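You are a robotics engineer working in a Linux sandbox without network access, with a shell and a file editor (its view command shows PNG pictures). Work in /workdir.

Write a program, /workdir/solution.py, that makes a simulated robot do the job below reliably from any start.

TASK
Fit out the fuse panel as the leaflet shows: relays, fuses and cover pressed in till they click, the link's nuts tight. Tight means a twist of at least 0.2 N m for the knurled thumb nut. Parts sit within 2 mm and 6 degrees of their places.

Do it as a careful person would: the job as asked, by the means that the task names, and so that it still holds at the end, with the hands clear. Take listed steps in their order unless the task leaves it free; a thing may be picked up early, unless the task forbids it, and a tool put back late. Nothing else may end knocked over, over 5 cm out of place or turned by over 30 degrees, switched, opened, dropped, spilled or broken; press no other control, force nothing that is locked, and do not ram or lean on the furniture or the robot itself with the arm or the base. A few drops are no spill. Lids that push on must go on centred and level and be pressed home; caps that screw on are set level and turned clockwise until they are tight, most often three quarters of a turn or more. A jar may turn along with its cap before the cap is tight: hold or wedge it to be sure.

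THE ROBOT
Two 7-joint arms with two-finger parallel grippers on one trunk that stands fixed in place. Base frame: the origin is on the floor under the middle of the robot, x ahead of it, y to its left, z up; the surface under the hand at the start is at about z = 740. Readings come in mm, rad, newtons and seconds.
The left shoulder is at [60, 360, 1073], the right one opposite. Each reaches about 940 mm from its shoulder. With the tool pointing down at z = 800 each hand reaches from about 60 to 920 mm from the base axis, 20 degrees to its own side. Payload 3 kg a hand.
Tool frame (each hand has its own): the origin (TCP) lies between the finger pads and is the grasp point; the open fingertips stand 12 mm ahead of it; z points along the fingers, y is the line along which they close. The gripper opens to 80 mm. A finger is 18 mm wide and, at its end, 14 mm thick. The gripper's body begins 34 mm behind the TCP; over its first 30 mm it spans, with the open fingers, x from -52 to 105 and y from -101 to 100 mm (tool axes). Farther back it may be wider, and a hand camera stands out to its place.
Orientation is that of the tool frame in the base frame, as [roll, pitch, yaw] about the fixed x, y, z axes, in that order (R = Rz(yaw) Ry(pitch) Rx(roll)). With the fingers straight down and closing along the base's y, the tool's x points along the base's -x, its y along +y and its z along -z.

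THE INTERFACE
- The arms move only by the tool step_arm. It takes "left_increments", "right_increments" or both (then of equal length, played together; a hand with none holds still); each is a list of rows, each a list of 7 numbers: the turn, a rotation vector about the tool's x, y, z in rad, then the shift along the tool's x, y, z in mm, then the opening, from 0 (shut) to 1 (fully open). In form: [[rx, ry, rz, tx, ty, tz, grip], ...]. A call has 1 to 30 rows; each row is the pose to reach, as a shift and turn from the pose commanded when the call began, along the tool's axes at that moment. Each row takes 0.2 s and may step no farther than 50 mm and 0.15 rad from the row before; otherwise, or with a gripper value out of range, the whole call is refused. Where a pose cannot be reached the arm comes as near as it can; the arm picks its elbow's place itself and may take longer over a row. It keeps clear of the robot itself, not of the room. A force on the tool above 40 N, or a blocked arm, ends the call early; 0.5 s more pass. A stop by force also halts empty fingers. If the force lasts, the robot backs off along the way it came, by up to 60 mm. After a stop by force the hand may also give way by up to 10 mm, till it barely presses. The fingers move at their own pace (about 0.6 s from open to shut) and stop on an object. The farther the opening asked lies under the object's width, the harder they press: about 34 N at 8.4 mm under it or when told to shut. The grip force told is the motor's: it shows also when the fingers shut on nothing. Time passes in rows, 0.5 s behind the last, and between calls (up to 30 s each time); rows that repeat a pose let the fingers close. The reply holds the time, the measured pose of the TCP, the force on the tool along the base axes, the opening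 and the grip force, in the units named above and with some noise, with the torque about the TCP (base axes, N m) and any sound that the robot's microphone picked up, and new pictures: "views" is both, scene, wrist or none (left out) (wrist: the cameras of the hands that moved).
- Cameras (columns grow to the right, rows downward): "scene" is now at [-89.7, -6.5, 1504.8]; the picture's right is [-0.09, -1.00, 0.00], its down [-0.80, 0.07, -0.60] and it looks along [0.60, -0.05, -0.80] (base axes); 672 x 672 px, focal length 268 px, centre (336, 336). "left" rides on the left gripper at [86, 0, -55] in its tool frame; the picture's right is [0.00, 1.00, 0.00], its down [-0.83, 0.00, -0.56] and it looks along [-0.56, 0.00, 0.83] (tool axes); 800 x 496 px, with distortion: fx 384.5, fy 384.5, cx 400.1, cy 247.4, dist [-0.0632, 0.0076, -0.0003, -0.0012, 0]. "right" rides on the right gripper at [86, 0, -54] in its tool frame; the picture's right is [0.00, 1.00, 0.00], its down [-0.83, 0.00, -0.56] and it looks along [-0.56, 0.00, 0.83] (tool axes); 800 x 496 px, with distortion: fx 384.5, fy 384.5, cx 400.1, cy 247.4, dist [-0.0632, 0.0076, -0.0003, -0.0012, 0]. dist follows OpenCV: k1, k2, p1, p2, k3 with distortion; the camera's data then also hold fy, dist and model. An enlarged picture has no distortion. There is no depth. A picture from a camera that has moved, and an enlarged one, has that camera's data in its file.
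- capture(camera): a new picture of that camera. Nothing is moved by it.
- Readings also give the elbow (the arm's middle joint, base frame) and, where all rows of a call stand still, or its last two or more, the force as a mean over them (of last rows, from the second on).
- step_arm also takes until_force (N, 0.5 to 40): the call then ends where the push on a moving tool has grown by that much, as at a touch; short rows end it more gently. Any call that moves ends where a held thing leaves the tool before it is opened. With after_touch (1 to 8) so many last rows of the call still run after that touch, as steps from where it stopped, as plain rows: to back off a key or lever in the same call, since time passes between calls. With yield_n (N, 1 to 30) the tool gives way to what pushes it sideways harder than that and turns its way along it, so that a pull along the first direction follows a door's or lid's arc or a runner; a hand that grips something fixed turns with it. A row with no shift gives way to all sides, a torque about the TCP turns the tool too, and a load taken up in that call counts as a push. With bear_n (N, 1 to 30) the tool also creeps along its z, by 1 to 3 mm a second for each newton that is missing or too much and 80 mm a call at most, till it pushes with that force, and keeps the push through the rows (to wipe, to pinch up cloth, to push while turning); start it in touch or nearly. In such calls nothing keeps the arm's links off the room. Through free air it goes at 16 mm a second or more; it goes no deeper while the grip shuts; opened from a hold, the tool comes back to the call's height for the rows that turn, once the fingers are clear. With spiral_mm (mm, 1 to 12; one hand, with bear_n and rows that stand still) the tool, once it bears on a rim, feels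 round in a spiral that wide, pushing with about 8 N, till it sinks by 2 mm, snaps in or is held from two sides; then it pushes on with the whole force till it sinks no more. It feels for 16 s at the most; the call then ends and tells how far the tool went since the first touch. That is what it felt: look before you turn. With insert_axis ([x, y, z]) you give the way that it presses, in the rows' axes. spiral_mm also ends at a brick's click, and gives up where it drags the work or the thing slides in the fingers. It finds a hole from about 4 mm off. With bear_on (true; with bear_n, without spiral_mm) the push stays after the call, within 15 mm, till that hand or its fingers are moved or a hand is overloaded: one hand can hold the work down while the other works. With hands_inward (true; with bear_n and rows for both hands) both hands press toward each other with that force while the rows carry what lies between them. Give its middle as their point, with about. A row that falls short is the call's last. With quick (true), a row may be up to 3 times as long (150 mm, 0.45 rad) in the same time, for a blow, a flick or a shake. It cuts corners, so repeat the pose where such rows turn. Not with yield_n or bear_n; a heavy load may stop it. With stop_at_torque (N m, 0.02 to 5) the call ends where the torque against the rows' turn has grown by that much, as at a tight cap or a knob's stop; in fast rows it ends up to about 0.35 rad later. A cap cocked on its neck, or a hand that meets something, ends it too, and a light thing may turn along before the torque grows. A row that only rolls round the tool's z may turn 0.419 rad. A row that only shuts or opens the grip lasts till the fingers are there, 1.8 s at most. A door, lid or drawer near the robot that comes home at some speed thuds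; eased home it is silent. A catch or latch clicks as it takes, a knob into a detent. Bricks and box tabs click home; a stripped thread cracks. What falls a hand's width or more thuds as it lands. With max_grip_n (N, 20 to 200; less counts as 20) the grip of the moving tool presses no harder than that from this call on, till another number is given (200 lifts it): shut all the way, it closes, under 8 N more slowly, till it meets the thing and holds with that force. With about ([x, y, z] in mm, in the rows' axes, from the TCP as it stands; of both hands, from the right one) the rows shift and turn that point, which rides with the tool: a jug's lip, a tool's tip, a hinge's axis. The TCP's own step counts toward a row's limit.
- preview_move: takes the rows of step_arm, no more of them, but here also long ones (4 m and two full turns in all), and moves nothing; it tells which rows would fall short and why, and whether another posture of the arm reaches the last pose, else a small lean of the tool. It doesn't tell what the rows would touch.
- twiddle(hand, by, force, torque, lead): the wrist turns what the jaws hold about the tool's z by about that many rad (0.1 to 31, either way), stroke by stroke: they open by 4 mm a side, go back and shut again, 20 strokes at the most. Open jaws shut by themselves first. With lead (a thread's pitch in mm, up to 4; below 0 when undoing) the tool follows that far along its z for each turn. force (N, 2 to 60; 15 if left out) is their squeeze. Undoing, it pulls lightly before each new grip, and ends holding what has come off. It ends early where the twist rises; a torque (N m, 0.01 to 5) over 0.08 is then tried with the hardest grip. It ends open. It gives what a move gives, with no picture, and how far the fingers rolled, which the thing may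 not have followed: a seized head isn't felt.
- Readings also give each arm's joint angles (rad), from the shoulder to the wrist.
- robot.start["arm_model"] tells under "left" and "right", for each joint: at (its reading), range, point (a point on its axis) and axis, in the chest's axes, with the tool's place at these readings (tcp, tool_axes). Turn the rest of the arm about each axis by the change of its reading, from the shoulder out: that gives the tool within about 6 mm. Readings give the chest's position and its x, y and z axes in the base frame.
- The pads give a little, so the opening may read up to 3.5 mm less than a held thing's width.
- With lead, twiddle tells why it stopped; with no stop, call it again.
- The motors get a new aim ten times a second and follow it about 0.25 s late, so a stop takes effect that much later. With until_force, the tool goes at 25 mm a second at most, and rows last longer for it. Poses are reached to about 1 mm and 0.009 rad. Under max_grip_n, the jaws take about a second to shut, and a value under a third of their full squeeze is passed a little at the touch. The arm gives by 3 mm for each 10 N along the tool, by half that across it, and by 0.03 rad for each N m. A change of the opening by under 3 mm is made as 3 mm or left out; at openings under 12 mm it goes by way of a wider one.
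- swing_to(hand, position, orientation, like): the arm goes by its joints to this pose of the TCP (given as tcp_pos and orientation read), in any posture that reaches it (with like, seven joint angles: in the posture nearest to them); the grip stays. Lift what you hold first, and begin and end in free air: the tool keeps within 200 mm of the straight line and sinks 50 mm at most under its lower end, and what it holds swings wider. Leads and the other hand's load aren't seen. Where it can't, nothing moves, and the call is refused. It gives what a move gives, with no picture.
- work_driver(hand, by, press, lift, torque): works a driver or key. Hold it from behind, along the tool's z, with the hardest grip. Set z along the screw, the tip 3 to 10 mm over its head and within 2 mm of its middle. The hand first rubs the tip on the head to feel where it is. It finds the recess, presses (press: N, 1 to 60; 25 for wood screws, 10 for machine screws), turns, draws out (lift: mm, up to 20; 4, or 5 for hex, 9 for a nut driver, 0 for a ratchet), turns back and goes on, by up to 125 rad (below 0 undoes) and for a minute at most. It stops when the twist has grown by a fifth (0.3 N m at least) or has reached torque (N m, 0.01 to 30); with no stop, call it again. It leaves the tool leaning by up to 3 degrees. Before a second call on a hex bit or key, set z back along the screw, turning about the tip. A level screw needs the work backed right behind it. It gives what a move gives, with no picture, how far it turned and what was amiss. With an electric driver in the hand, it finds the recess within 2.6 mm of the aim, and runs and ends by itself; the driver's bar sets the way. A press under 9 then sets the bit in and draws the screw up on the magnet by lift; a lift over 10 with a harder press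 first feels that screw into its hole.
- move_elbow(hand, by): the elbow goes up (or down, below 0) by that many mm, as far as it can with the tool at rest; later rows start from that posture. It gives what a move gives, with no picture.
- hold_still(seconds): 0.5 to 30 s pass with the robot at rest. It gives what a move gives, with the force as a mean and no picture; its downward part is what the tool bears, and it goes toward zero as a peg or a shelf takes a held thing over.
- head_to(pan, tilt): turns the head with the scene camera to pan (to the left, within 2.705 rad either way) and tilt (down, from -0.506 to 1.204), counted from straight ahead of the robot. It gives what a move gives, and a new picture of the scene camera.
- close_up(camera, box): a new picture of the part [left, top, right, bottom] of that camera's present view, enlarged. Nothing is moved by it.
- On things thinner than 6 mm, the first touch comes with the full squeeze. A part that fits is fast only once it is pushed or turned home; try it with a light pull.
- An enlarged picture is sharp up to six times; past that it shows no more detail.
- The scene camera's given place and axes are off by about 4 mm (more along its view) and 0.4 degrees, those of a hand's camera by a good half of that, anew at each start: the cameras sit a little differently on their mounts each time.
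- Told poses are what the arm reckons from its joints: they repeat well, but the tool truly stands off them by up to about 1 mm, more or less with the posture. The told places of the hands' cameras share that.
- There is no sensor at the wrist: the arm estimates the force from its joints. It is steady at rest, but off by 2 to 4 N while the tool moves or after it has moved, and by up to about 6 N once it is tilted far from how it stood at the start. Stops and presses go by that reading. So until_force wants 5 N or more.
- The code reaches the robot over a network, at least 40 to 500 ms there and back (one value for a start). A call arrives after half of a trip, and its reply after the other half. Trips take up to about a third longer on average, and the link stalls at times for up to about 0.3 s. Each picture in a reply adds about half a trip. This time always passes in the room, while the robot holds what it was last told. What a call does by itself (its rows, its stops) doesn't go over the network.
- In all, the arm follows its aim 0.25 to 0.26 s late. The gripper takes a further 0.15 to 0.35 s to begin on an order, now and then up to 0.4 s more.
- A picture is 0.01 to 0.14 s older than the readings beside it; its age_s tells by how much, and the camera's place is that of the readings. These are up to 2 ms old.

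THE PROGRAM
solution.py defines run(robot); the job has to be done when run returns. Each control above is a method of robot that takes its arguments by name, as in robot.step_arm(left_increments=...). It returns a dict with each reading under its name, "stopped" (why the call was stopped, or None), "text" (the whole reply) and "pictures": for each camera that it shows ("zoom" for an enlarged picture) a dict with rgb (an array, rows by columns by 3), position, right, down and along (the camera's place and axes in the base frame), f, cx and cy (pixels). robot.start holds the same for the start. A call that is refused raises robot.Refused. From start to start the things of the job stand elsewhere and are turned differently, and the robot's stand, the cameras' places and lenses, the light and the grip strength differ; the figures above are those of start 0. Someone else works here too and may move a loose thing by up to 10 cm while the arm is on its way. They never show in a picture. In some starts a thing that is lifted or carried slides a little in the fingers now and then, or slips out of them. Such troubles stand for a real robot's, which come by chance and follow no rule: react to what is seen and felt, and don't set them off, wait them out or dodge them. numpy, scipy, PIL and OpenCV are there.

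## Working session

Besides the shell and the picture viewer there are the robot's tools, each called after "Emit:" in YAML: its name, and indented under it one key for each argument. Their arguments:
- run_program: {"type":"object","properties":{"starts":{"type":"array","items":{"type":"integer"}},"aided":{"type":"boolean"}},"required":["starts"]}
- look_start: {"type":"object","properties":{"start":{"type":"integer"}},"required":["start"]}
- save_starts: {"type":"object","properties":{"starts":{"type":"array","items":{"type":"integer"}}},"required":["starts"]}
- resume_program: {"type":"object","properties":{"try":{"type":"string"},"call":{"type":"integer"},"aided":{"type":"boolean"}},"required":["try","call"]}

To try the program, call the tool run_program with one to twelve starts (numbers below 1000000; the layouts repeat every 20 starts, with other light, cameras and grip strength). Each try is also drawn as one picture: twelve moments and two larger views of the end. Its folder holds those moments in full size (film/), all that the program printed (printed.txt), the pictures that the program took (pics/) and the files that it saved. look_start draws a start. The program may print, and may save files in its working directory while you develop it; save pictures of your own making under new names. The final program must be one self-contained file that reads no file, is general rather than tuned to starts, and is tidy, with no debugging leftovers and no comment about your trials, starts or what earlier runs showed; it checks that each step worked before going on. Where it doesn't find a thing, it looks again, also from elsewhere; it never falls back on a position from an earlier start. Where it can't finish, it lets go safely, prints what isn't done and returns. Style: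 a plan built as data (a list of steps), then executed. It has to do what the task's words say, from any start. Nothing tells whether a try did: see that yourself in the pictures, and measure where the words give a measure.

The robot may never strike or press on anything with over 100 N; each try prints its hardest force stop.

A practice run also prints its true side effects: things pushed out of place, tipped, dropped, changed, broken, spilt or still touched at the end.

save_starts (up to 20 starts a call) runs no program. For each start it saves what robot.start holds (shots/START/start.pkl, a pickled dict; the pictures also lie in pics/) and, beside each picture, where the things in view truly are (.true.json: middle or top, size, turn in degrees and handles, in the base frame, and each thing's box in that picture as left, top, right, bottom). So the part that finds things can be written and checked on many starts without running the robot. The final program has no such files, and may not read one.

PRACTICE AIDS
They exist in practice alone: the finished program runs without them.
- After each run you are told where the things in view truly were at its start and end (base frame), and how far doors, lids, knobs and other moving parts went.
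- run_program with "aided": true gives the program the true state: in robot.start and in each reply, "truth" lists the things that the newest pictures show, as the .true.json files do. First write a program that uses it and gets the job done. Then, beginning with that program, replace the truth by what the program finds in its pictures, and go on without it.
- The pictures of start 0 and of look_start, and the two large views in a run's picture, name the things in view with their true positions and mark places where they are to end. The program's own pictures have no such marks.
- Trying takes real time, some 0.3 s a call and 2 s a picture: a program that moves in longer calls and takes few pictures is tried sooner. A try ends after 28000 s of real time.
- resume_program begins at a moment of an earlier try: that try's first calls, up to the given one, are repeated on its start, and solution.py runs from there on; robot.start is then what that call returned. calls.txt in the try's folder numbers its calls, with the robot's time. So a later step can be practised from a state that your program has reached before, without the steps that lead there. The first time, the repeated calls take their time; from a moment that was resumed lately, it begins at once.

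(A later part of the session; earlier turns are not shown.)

Emit:
run_program:
  starts: [110,111,112,113,114,115,116,117,118,119]
  aided: false

```text
start 110: the program ran to its end; ended at 1456 s after 593 calls; force stops 1, the hardest at 40 N; side effects: none; picture: runs/027_start110/film.png
truly, at the start (base frame, mm): copper battery link middle [632.0, -427.0, 752.0], turned -47.0 degrees; black plug-in relay middle [841.0, -65.0, 752.0], turned -173.0 degrees; blue plug-in relay middle [785.0, 157.0, 755.0], turned -79.0 degrees; grey plug-in relay middle [830.0, 66.0, 756.0], turned -3.0 degrees; green blade fuse middle [595.0, 64.0, 749.0], turned 180.0 degrees; yellow blade fuse middle [598.0, 138.0, 750.0], turned 144.0 degrees; red blade fuse middle [720.0, 103.0, 764.0], turned -90.0 degrees; yellow blade fuse middle [690.0, -34.0, 750.0], turned -102.0 degrees; orange blade fuse middle [648.0, 125.0, 750.0], turned 134.0 degrees; green blade fuse middle [686.0, 19.0, 750.0], turned 0.0 degrees; knurled thumb nut middle [602.0, -490.0, 751.0], turned 167.0 degrees; knurled thumb nut middle [711.0, -527.0, 757.0], turned 33.0 degrees; clear fuse cover middle [803.0, -504.0, 761.0], turned 71.0 degrees; fuse panel plate middle [730.0, -190.0, 755.0], turned -90.0 degrees; link parts board middle [726.0, -467.0, 743.0], turned -82.0 degrees
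truly, at the end (base frame, mm): copper battery link middle [728.0, -279.0, 767.0], turned -90.0 degrees; black plug-in relay middle [778.0, -107.0, 768.0], turned 90.0 degrees; blue plug-in relay middle [777.0, -155.0, 768.0], turned -90.0 degrees; grey plug-in relay middle [777.0, -203.0, 768.0], turned -90.0 degrees; green blade fuse middle [702.0, -94.0, 766.0], turned 90.0 degrees; yellow blade fuse middle [702.0, -118.0, 766.0], turned 90.0 degrees; red blade fuse middle [702.0, -142.0, 766.0], turned -90.0 degrees; yellow blade fuse middle [702.0, -166.0, 766.0], turned 90.0 degrees; orange blade fuse middle [701.0, -190.0, 766.0], turned 90.0 degrees; green blade fuse middle [701.0, -214.0, 766.0], turned -90.0 degrees; knurled thumb nut middle [759.0, -279.0, 775.0], turned -130.0 degrees; knurled thumb nut middle [699.0, -278.0, 775.0], turned 127.0 degrees; clear fuse cover middle [701.0, -154.0, 774.0], turned -90.0 degrees
The panel is fitted out.

start 111: the program ran to its end; ended at 1330 s after 533 calls; force stops 0; side effects: none; picture: runs/027_start111/film.png
truly, at the start (base frame, mm): copper battery link middle [503.0, -300.0, 752.0], turned 137.0 degrees; black plug-in relay middle [731.0, 84.0, 756.0], turned 8.0 degrees; blue plug-in relay middle [688.0, 213.0, 766.0], turned -90.0 degrees; grey plug-in relay middle [726.0, 148.0, 757.0], turned 39.0 degrees; green blade fuse middle [659.0, 138.0, 750.0], turned 89.0 degrees; yellow blade fuse middle [509.0, 228.0, 750.0], turned 125.0 degrees; red blade fuse middle [620.0, 203.0, 764.0], turned -90.0 degrees; yellow blade fuse middle [592.0, 128.0, 750.0], turned -176.0 degrees; orange blade fuse middle [530.0, 176.0, 750.0], turned 15.0 degrees; green blade fuse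 middle [518.0, 113.0, 750.0], turned 75.0 degrees; knurled thumb nut middle [576.0, -282.0, 757.0], turned 149.0 degrees; knurled thumb nut middle [543.0, -444.0, 757.0], turned 176.0 degrees; clear fuse cover middle [674.0, -333.0, 761.0], turned 85.0 degrees; fuse rack board middle [610.0, 153.0, 750.0], turned -90.0 degrees; fuse panel plate middle [630.0, -90.0, 755.0], turned -90.0 degrees; blue workshop t-shirt middle [778.0, 408.0, 784.0], its own corners (two of the hem, then the upper outer ends) [[872.0, 416.0, 744.0], [768.0, 389.0, 742.0], [858.0, 537.0, 752.0], [847.0, 348.0, 741.0]], the middle of its top edge [667.0, 440.0, 744.0], 12% lying open
truly, at the end (base frame, mm): copper battery link middle [627.0, -177.0, 767.0], turned 90.0 degrees; black plug-in relay middle [677.0, -6.0, 768.0], turned 89.0 degrees; blue plug-in relay middle [676.0, -54.0, 768.0], turned -91.0 degrees; grey plug-in relay middle [676.0, -102.0, 769.0], turned -91.0 degrees; green blade fuse middle [600.0, -113.0, 766.0], turned 89.0 degrees; yellow blade fuse middle [600.0, -65.0, 766.0], turned -91.0 degrees; red blade fuse middle [600.0, -41.0, 766.0], turned -91.0 degrees; yellow blade fuse middle [601.0, -17.0, 766.0], turned -91.0 degrees; orange blade fuse middle [600.0, -89.0, 767.0], turned 89.0 degrees; green blade fuse middle [601.0, 7.0, 767.0], turned 89.0 degrees; knurled thumb nut middle [657.0, -177.0, 775.0], turned 56.0 degrees; knurled thumb nut middle [597.0, -177.0, 775.0], turned -71.0 degrees; clear fuse cover middle [600.0, -53.0, 774.0], turned -91.0 degrees
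The panel is fitted out.

start 112: the program ran to its end; ended at 1547 s after 647 calls; force stops 0; side effects: none; picture: runs/027_start112/film.png
truly, at the start (base frame, mm): copper battery link middle [641.0, -307.0, 752.0], turned -19.0 degrees; black plug-in relay middle [853.0, 44.0, 752.0], turned -58.0 degrees; blue plug-in relay middle [750.0, 252.0, 753.0], turned -54.0 degrees; grey plug-in relay middle [858.0, 115.0, 752.0], turned -35.0 degrees; green blade fuse middle [680.0, 123.0, 750.0], turned 0.0 degrees; yellow blade fuse middle [647.0, 232.0, 750.0], turned 57.0 degrees; red blade fuse middle [710.0, 198.0, 764.0], turned -97.0 degrees; yellow blade fuse middle [600.0, 128.0, 750.0], turned -146.0 degrees; orange blade fuse middle [604.0, 239.0, 750.0], turned 129.0 degrees; green blade fuse middle [621.0, 21.0, 744.0], turned 91.0 degrees; knurled thumb nut middle [550.0, -390.0, 751.0], turned 179.0 degrees; knurled thumb nut middle [697.0, -299.0, 757.0], turned -51.0 degrees; clear fuse cover middle [794.0, -407.0, 761.0], turned 81.0 degrees; fuse rack board middle [693.0, 150.0, 750.0], turned -97.0 degrees; link parts board middle [707.0, -373.0, 743.0], turned -98.0 degrees; fuse panel plate middle [730.0, -90.0, 755.0], turned -90.0 degrees
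truly, at the end (base frame, mm): copper battery link middle [729.0, -178.0, 767.0], turned -90.0 degrees; black plug-in relay middle [777.0, -6.0, 768.0], turned -90.0 degrees; blue plug-in relay middle [777.0, -54.0, 768.0], turned 90.0 degrees; grey plug-in relay middle [777.0, -102.0, 768.0], turned 90.0 degrees; green blade fuse middle [701.0, -115.0, 766.0], turned 90.0 degrees; yellow blade fuse middle [701.0, -19.0, 766.0], turned 90.0 degrees; red blade fuse middle [701.0, -43.0, 767.0], turned -90.0 degrees; yellow blade fuse middle [701.0, -67.0, 766.0], turned -90.0 degrees; orange blade fuse middle [701.0, -91.0, 766.0], turned 90.0 degrees; green blade fuse middle [701.0, 5.0, 766.0], turned -90.0 degrees; knurled thumb nut middle [700.0, -179.0, 775.0], turned 166.0 degrees; knurled thumb nut middle [760.0, -178.0, 775.0], turned -85.0 degrees; clear fuse cover middle [701.0, -55.0, 774.0], turned -90.0 degrees
black thumb nut at (30, -88) on the panel: the black thumb nut has moved
black thumb nut at (30, -88) on the panel: the black thumb nut or its surroundings have been moved
The panel is fitted out.

start 113: the program ran to its end; ended at 1576 s after 596 calls; force stops 1, the hardest at 40 N; side effects: none; picture: runs/027_start113/film.png
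truly, at the start (base frame, mm): copper battery link middle [538.0, -417.0, 752.0], turned 115.0 degrees; black plug-in relay middle [707.0, 131.0, 752.0], turned 19.0 degrees; blue plug-in relay middle [640.0, 255.0, 755.0], turned 70.0 degrees; grey plug-in relay middle [635.0, 136.0, 766.0], turned 90.0 degrees; green blade fuse middle [602.0, 148.0, 750.0], turned -91.0 degrees; yellow blade fuse middle [457.0, 150.0, 750.0], turned 154.0 degrees; red blade fuse middle [570.0, 203.0, 764.0], turned -90.0 degrees; yellow blade fuse middle [571.0, 70.0, 750.0], turned -82.0 degrees; orange blade fuse middle [500.0, 153.0, 764.0], turned -90.0 degrees; green blade fuse middle [444.0, 117.0, 749.0], turned -180.0 degrees; knurled thumb nut middle [422.0, -260.0, 751.0], turned -93.0 degrees; knurled thumb nut middle [458.0, -302.0, 757.0], turned 84.0 degrees; clear fuse cover middle [673.0, -317.0, 761.0], turned 112.0 degrees; link parts board middle [566.0, -335.0, 743.0], turned -92.0 degrees; fuse rack board middle [560.0, 153.0, 750.0], turned -90.0 degrees; fuse panel plate middle [580.0, -90.0, 755.0], turned -90.0 degrees
truly, at the end (base frame, mm): copper battery link middle [579.0, -178.0, 767.0], turned 90.0 degrees; black plug-in relay middle [628.0, -7.0, 768.0], turned -90.0 degrees; blue plug-in relay middle [628.0, -55.0, 768.0], turned 90.0 degrees; grey plug-in relay middle [627.0, -103.0, 768.0], turned -90.0 degrees; green blade fuse middle [551.0, -114.0, 766.0], turned -90.0 degrees; yellow blade fuse middle [552.0, -18.0, 766.0], turned -90.0 degrees; red blade fuse middle [551.0, -42.0, 767.0], turned -90.0 degrees; yellow blade fuse middle [551.0, -66.0, 766.0], turned -90.0 degrees; orange blade fuse middle [551.0, -90.0, 766.0], turned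 -90.0 degrees; green blade fuse middle [552.0, 6.0, 766.0], turned 90.0 degrees; knurled thumb nut middle [549.0, -178.0, 775.0], turned -165.0 degrees; knurled thumb nut middle [609.0, -179.0, 775.0], turned 71.0 degrees; clear fuse cover middle [551.0, -54.0, 774.0], turned -90.0 degrees
black thumb nut at (-30, -88) on the panel: the black thumb nut slipped out of the left hand
The panel is fitted out.

start 114: the program ran to its end; ended at 1262 s after 550 calls; force stops 1, the hardest at 40 N; side effects: none; picture: runs/027_start114/film.png
truly, at the start (base frame, mm): copper battery link middle [542.0, -257.0, 750.0], turned -32.0 degrees; black plug-in relay middle [839.0, 138.0, 752.0], turned -106.0 degrees; blue plug-in relay middle [741.0, 249.0, 756.0], turned 134.0 degrees; grey plug-in relay middle [797.0, 156.0, 752.0], turned -120.0 degrees; green blade fuse middle [656.0, 243.0, 749.0], turned 90.0 degrees; yellow blade fuse middle [610.0, 178.0, 750.0], turned -89.0 degrees; red blade fuse middle [670.0, 203.0, 764.0], turned -90.0 degrees; yellow blade fuse middle [706.0, 151.0, 750.0], turned 70.0 degrees; orange blade fuse middle [537.0, 198.0, 747.0], turned -180.0 degrees; green blade fuse middle [557.0, 90.0, 750.0], turned 153.0 degrees; knurled thumb nut middle [553.0, -337.0, 757.0], turned 147.0 degrees; knurled thumb nut middle [760.0, -433.0, 757.0], turned -139.0 degrees; clear fuse cover middle [762.0, -319.0, 761.0], turned 57.0 degrees; link parts board middle [660.0, -345.0, 743.0], turned -90.0 degrees; fuse rack board middle [660.0, 153.0, 750.0], turned -90.0 degrees; fuse panel plate middle [680.0, -90.0, 755.0], turned -90.0 degrees
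truly, at the end (base frame, mm): copper battery link middle [679.0, -178.0, 767.0], turned -90.0 degrees; black plug-in relay middle [728.0, -6.0, 768.0], turned -90.0 degrees; blue plug-in relay middle [728.0, -54.0, 768.0], turned -90.0 degrees; grey plug-in relay middle [727.0, -102.0, 768.0], turned 90.0 degrees; green blade fuse middle [651.0, -113.0, 766.0], turned -90.0 degrees; yellow blade fuse middle [652.0, -17.0, 766.0], turned 90.0 degrees; red blade fuse middle [651.0, -41.0, 766.0], turned -90.0 degrees; yellow blade fuse middle [651.0, -65.0, 767.0], turned 90.0 degrees; orange blade fuse middle [651.0, -89.0, 766.0], turned 90.0 degrees; green blade fuse middle [652.0, 7.0, 766.0], turned 90.0 degrees; knurled thumb nut middle [709.0, -178.0, 775.0], turned -69.0 degrees; knurled thumb nut middle [649.0, -177.0, 775.0], turned -55.0 degrees; clear fuse cover middle [651.0, -53.0, 774.0], turned -90.0 degrees
The panel is fitted out.

start 115: the program ran to its end; ended at 1613 s after 714 calls; force stops 1, the hardest at 40 N; side effects: none; picture: runs/027_start115/film.png
truly, at the start (base frame, mm): copper battery link middle [675.0, -419.0, 752.0], turned 57.0 degrees; black plug-in relay middle [885.0, 87.0, 752.0], turned 3.0 degrees; blue plug-in relay middle [874.0, 244.0, 756.0], turned 112.0 degrees; grey plug-in relay middle [899.0, 128.0, 752.0], turned 12.0 degrees; green blade fuse middle [731.0, 235.0, 750.0], turned 72.0 degrees; yellow blade fuse middle [681.0, 223.0, 750.0], turned 63.0 degrees; red blade fuse middle [769.0, 198.0, 764.0], turned -90.0 degrees; yellow blade fuse middle [659.0, 120.0, 750.0], turned 148.0 degrees; orange blade fuse middle [664.0, 160.0, 750.0], turned 118.0 degrees; green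 blade fuse middle [684.0, 66.0, 750.0], turned -86.0 degrees; knurled thumb nut middle [796.0, -486.0, 751.0], turned -101.0 degrees; knurled thumb nut middle [715.0, -283.0, 757.0], turned -87.0 degrees; clear fuse cover middle [832.0, -337.0, 761.0], turned -76.0 degrees; fuse rack board middle [760.0, 148.0, 750.0], turned -90.0 degrees; link parts board middle [762.0, -346.0, 743.0], turned -98.0 degrees; fuse panel plate middle [780.0, -90.0, 755.0], turned -90.0 degrees
truly, at the end (base frame, mm): copper battery link middle [779.0, -177.0, 767.0], turned -91.0 degrees; black plug-in relay middle [828.0, -5.0, 768.0], turned -90.0 degrees; blue plug-in relay middle [827.0, -53.0, 768.0], turned 90.0 degrees; grey plug-in relay middle [827.0, -101.0, 768.0], turned -90.0 degrees; green blade fuse middle [751.0, -113.0, 766.0], turned -90.0 degrees; yellow blade fuse middle [752.0, -17.0, 766.0], turned -90.0 degrees; red blade fuse middle [751.0, -41.0, 766.0], turned -90.0 degrees; yellow blade fuse middle [752.0, -65.0, 766.0], turned -90.0 degrees; orange blade fuse middle [751.0, -89.0, 766.0], turned -90.0 degrees; green blade fuse middle [752.0, 7.0, 766.0], turned -90.0 degrees; knurled thumb nut middle [749.0, -177.0, 775.0], turned 80.0 degrees; knurled thumb nut middle [809.0, -177.0, 775.0], turned -80.0 degrees; clear fuse cover middle [752.0, -53.0, 774.0], turned -90.0 degrees
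black thumb nut at (-30, -88) on the panel: the black thumb nut has moved
black thumb nut at (-30, -88) on the panel: the black thumb nut or its surroundings have been moved
The panel is fitted out.

start 116: the program ran to its end; ended at 1434 s after 626 calls; force stops 0; side effects: none; picture: runs/027_start116/film.png
truly, at the start (base frame, mm): copper battery link middle [564.0, -261.0, 752.0], turned 53.0 degrees; black plug-in relay middle [700.0, 84.0, 752.0], turned 12.0 degrees; blue plug-in relay middle [686.0, 222.0, 755.0], turned 157.0 degrees; grey plug-in relay middle [638.0, 153.0, 766.0], turned -90.0 degrees; green blade fuse middle [591.0, 235.0, 750.0], turned 84.0 degrees; yellow blade fuse middle [494.0, 231.0, 750.0], turned 77.0 degrees; red blade fuse middle [570.0, 203.0, 764.0], turned -90.0 degrees; yellow blade fuse middle [612.0, 126.0, 750.0], turned 104.0 degrees; orange blade fuse middle [433.0, 163.0, 745.0], turned -180.0 degrees; green blade fuse middle [565.0, 61.0, 748.0], turned -90.0 degrees; knurled thumb nut middle [480.0, -340.0, 757.0], turned 174.0 degrees; knurled thumb nut middle [498.0, -482.0, 751.0], turned 99.0 degrees; clear fuse cover middle [658.0, -394.0, 761.0], turned -7.0 degrees; link parts board middle [554.0, -348.0, 743.0], turned -93.0 degrees; fuse panel plate middle [580.0, -90.0, 755.0], turned -90.0 degrees; fuse rack board middle [560.0, 153.0, 750.0], turned -90.0 degrees
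truly, at the end (base frame, mm): copper battery link middle [578.0, -178.0, 767.0], turned -90.0 degrees; black plug-in relay middle [627.0, -7.0, 768.0], turned 90.0 degrees; blue plug-in relay middle [627.0, -55.0, 768.0], turned -90.0 degrees; grey plug-in relay middle [626.0, -103.0, 768.0], turned -90.0 degrees; green blade fuse middle [551.0, 6.0, 766.0], turned 90.0 degrees; yellow blade fuse middle [551.0, -18.0, 766.0], turned 90.0 degrees; red blade fuse middle [551.0, -42.0, 766.0], turned -90.0 degrees; yellow blade fuse middle [550.0, -66.0, 766.0], turned 90.0 degrees; orange blade fuse middle [550.0, -90.0, 766.0], turned -90.0 degrees; green blade fuse middle [550.0, -114.0, 766.0], turned -90.0 degrees; knurled thumb nut middle [608.0, -179.0, 775.0], turned 157.0 degrees; knurled thumb nut middle [548.0, -178.0, 775.0], turned -138.0 degrees; clear fuse cover middle [551.0, -54.0, 774.0], turned -90.0 degrees
red battery link at (0, -88) on the panel: the red battery link slipped out of the right hand
The panel is fitted out.

start 117: the program ran to its end; ended at 1334 s after 584 calls; force stops 1, the hardest at 40 N; side effects: none; picture: runs/027_start117/film.png
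truly, at the start (base frame, mm): copper battery link middle [459.0, -361.0, 752.0], turned -107.0 degrees; black plug-in relay middle [708.0, 57.0, 752.0], turned -42.0 degrees; blue plug-in relay middle [508.0, 73.0, 758.0], turned 94.0 degrees; grey plug-in relay middle [705.0, 108.0, 752.0], turned -137.0 degrees; green blade fuse middle [525.0, 221.0, 750.0], turned 124.0 degrees; yellow blade fuse middle [454.0, 205.0, 750.0], turned -170.0 degrees; red blade fuse middle [570.0, 203.0, 764.0], turned -90.0 degrees; yellow blade fuse middle [548.0, 76.0, 750.0], turned -76.0 degrees; orange blade fuse middle [445.0, 153.0, 749.0], turned -1.0 degrees; green blade fuse middle [447.0, 94.0, 750.0], turned 166.0 degrees; knurled thumb nut middle [470.0, -423.0, 757.0], turned -158.0 degrees; knurled thumb nut middle [540.0, -348.0, 757.0], turned -135.0 degrees; clear fuse cover middle [652.0, -324.0, 761.0], turned 101.0 degrees; link parts board middle [571.0, -348.0, 743.0], turned -89.0 degrees; fuse rack board middle [560.0, 153.0, 750.0], turned -90.0 degrees; fuse panel plate middle [580.0, -90.0, 755.0], turned -90.0 degrees
truly, at the end (base frame, mm): copper battery link middle [579.0, -178.0, 767.0], turned -90.0 degrees; black plug-in relay middle [628.0, -6.0, 768.0], turned -90.0 degrees; blue plug-in relay middle [627.0, -54.0, 768.0], turned -90.0 degrees; grey plug-in relay middle [627.0, -102.0, 768.0], turned 90.0 degrees; green blade fuse middle [551.0, -114.0, 767.0], turned 90.0 degrees; yellow blade fuse middle [551.0, -66.0, 766.0], turned -90.0 degrees; red blade fuse middle [552.0, -42.0, 766.0], turned -90.0 degrees; yellow blade fuse middle [552.0, -18.0, 766.0], turned -90.0 degrees; orange blade fuse middle [552.0, -90.0, 766.0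], turned -90.0 degrees; green blade fuse middle [552.0, 6.0, 766.0], turned 90.0 degrees; knurled thumb nut middle [549.0, -178.0, 775.0], turned -36.0 degrees; knurled thumb nut middle [609.0, -178.0, 775.0], turned -85.0 degrees; clear fuse cover middle [552.0, -54.0, 774.0], turned -90.0 degrees
yellow fuse at (-28, 72) on the panel: the yellow fuse slipped out of the left hand
yellow fuse at (-28, 24) on the panel: the yellow fuse slipped out of the left hand
The panel is fitted out.

start 118: the program ran to its end; ended at 1333 s after 553 calls; force stops 3, the hardest at 40 N; side effects: none; picture: runs/027_start118/film.png
truly, at the start (base frame, mm): copper battery link middle [497.0, -278.0, 752.0], turned 84.0 degrees; black plug-in relay middle [721.0, 111.0, 758.0], turned -132.0 degrees; blue plug-in relay middle [597.0, 60.0, 756.0], turned 52.0 degrees; grey plug-in relay middle [789.0, 159.0, 752.0], turned 165.0 degrees; green blade fuse middle [505.0, 143.0, 750.0], turned 160.0 degrees; yellow blade fuse middle [507.0, 197.0, 750.0], turned -158.0 degrees; red blade fuse middle [620.0, 203.0, 764.0], turned -90.0 degrees; yellow blade fuse middle [629.0, 126.0, 750.0], turned 153.0 degrees; orange blade fuse middle [550.0, 153.0, 764.0], turned -90.0 degrees; green blade fuse middle [531.0, 81.0, 750.0], turned -30.0 degrees; knurled thumb nut middle [507.0, -386.0, 757.0], turned 66.0 degrees; knurled thumb nut middle [559.0, -431.0, 757.0], turned -70.0 degrees; clear fuse cover middle [671.0, -305.0, 761.0], turned 131.0 degrees; fuse rack board middle [610.0, 153.0, 750.0], turned -90.0 degrees; fuse panel plate middle [630.0, -90.0, 755.0], turned -90.0 degrees; link parts board middle [606.0, -343.0, 743.0], turned -88.0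 degrees
truly, at the end (base frame, mm): copper battery link middle [628.0, -178.0, 767.0], turned 90.0 degrees; black plug-in relay middle [677.0, -7.0, 768.0], turned 90.0 degrees; blue plug-in relay middle [677.0, -55.0, 768.0], turned -90.0 degrees; grey plug-in relay middle [676.0, -103.0, 768.0], turned 90.0 degrees; green blade fuse middle [601.0, 6.0, 766.0], turned -90.0 degrees; yellow blade fuse middle [601.0, -18.0, 766.0], turned 90.0 degrees; red blade fuse middle [601.0, -42.0, 766.0], turned -90.0 degrees; yellow blade fuse middle [601.0, -66.0, 766.0], turned -90.0 degrees; orange blade fuse middle [600.0, -90.0, 767.0], turned -90.0 degrees; green blade fuse middle [601.0, -114.0, 766.0], turned -90.0 degrees; knurled thumb nut middle [658.0, -178.0, 775.0], turned -33.0 degrees; knurled thumb nut middle [598.0, -178.0, 775.0], turned 37.0 degrees; clear fuse cover middle [601.0, -54.0, 774.0], turned -90.0 degrees
The panel is fitted out.

start 119: the program ran to its end; ended at 1185 s after 521 calls; force stops 2, the hardest at 40 N; side effects: none; picture: runs/027_start119/film.png
truly, at the start (base frame, mm): copper battery link middle [704.0, -391.0, 752.0], turned -101.0 degrees; black plug-in relay middle [835.0, -58.0, 752.0], turned 91.0 degrees; blue plug-in relay middle [779.0, 152.0, 755.0], turned -85.0 degrees; grey plug-in relay middle [833.0, 51.0, 755.0], turned -38.0 degrees; green blade fuse middle [599.0, -30.0, 750.0], turned -125.0 degrees; yellow blade fuse middle [658.0, 133.0, 750.0], turned 95.0 degrees; red blade fuse middle [720.0, 103.0, 764.0], turned -90.0 degrees; yellow blade fuse middle [728.0, -30.0, 750.0], turned -112.0 degrees; orange blade fuse middle [650.0, 53.0, 764.0], turned -90.0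 degrees; green blade fuse middle [842.0, 143.0, 744.0], turned -163.0 degrees; knurled thumb nut middle [615.0, -501.0, 757.0], turned -57.0 degrees; knurled thumb nut middle [746.0, -519.0, 757.0], turned 163.0 degrees; clear fuse cover middle [848.0, -355.0, 755.0], turned -89.0 degrees; fuse rack board middle [710.0, 53.0, 750.0], turned -90.0 degrees; fuse panel plate middle [730.0, -190.0, 755.0], turned -90.0 degrees; link parts board middle [697.0, -442.0, 743.0], turned -95.0 degrees
truly, at the end (base frame, mm): copper battery link middle [727.0, -279.0, 767.0], turned -90.0 degrees; black plug-in relay middle [777.0, -107.0, 768.0], turned -91.0 degrees; blue plug-in relay middle [776.0, -155.0, 769.0], turned 89.0 degrees; grey plug-in relay middle [776.0, -203.0, 768.0], turned 89.0 degrees; green blade fuse middle [701.0, -94.0, 766.0], turned 89.0 degrees; yellow blade fuse middle [700.0, -166.0, 766.0], turned 89.0 degrees; red blade fuse middle [700.0, -142.0, 767.0], turned -91.0 degrees; yellow blade fuse middle [701.0, -118.0, 766.0], turned -91.0 degrees; orange blade fuse middle [700.0, -190.0, 766.0], turned -91.0 degrees; green blade fuse middle [699.0, -214.0, 766.0], turned 89.0 degrees; knurled thumb nut middle [756.0, -279.0, 775.0], turned -96.0 degrees; knurled thumb nut middle [696.0, -278.0, 775.0], turned 164.0 degrees; clear fuse cover middle [700.0, -154.0, 774.0], turned -91.0 degrees
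The panel is fitted out.
```

View /workdir/runs/027_start117/film.png

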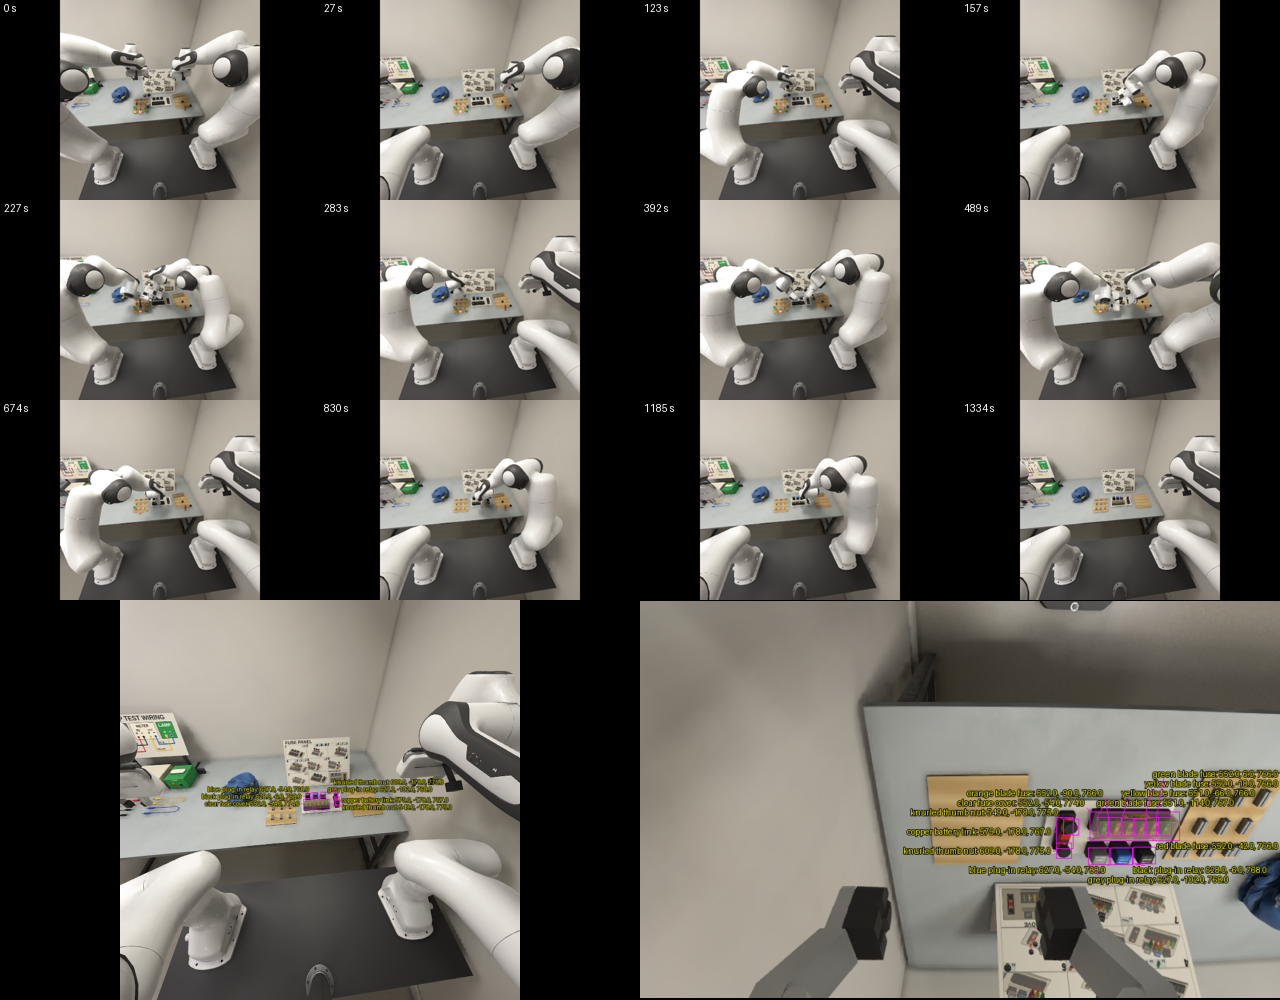

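```bash
cd /workdir; cmp solution.py final_v2.py
```

```text
(no output)
```

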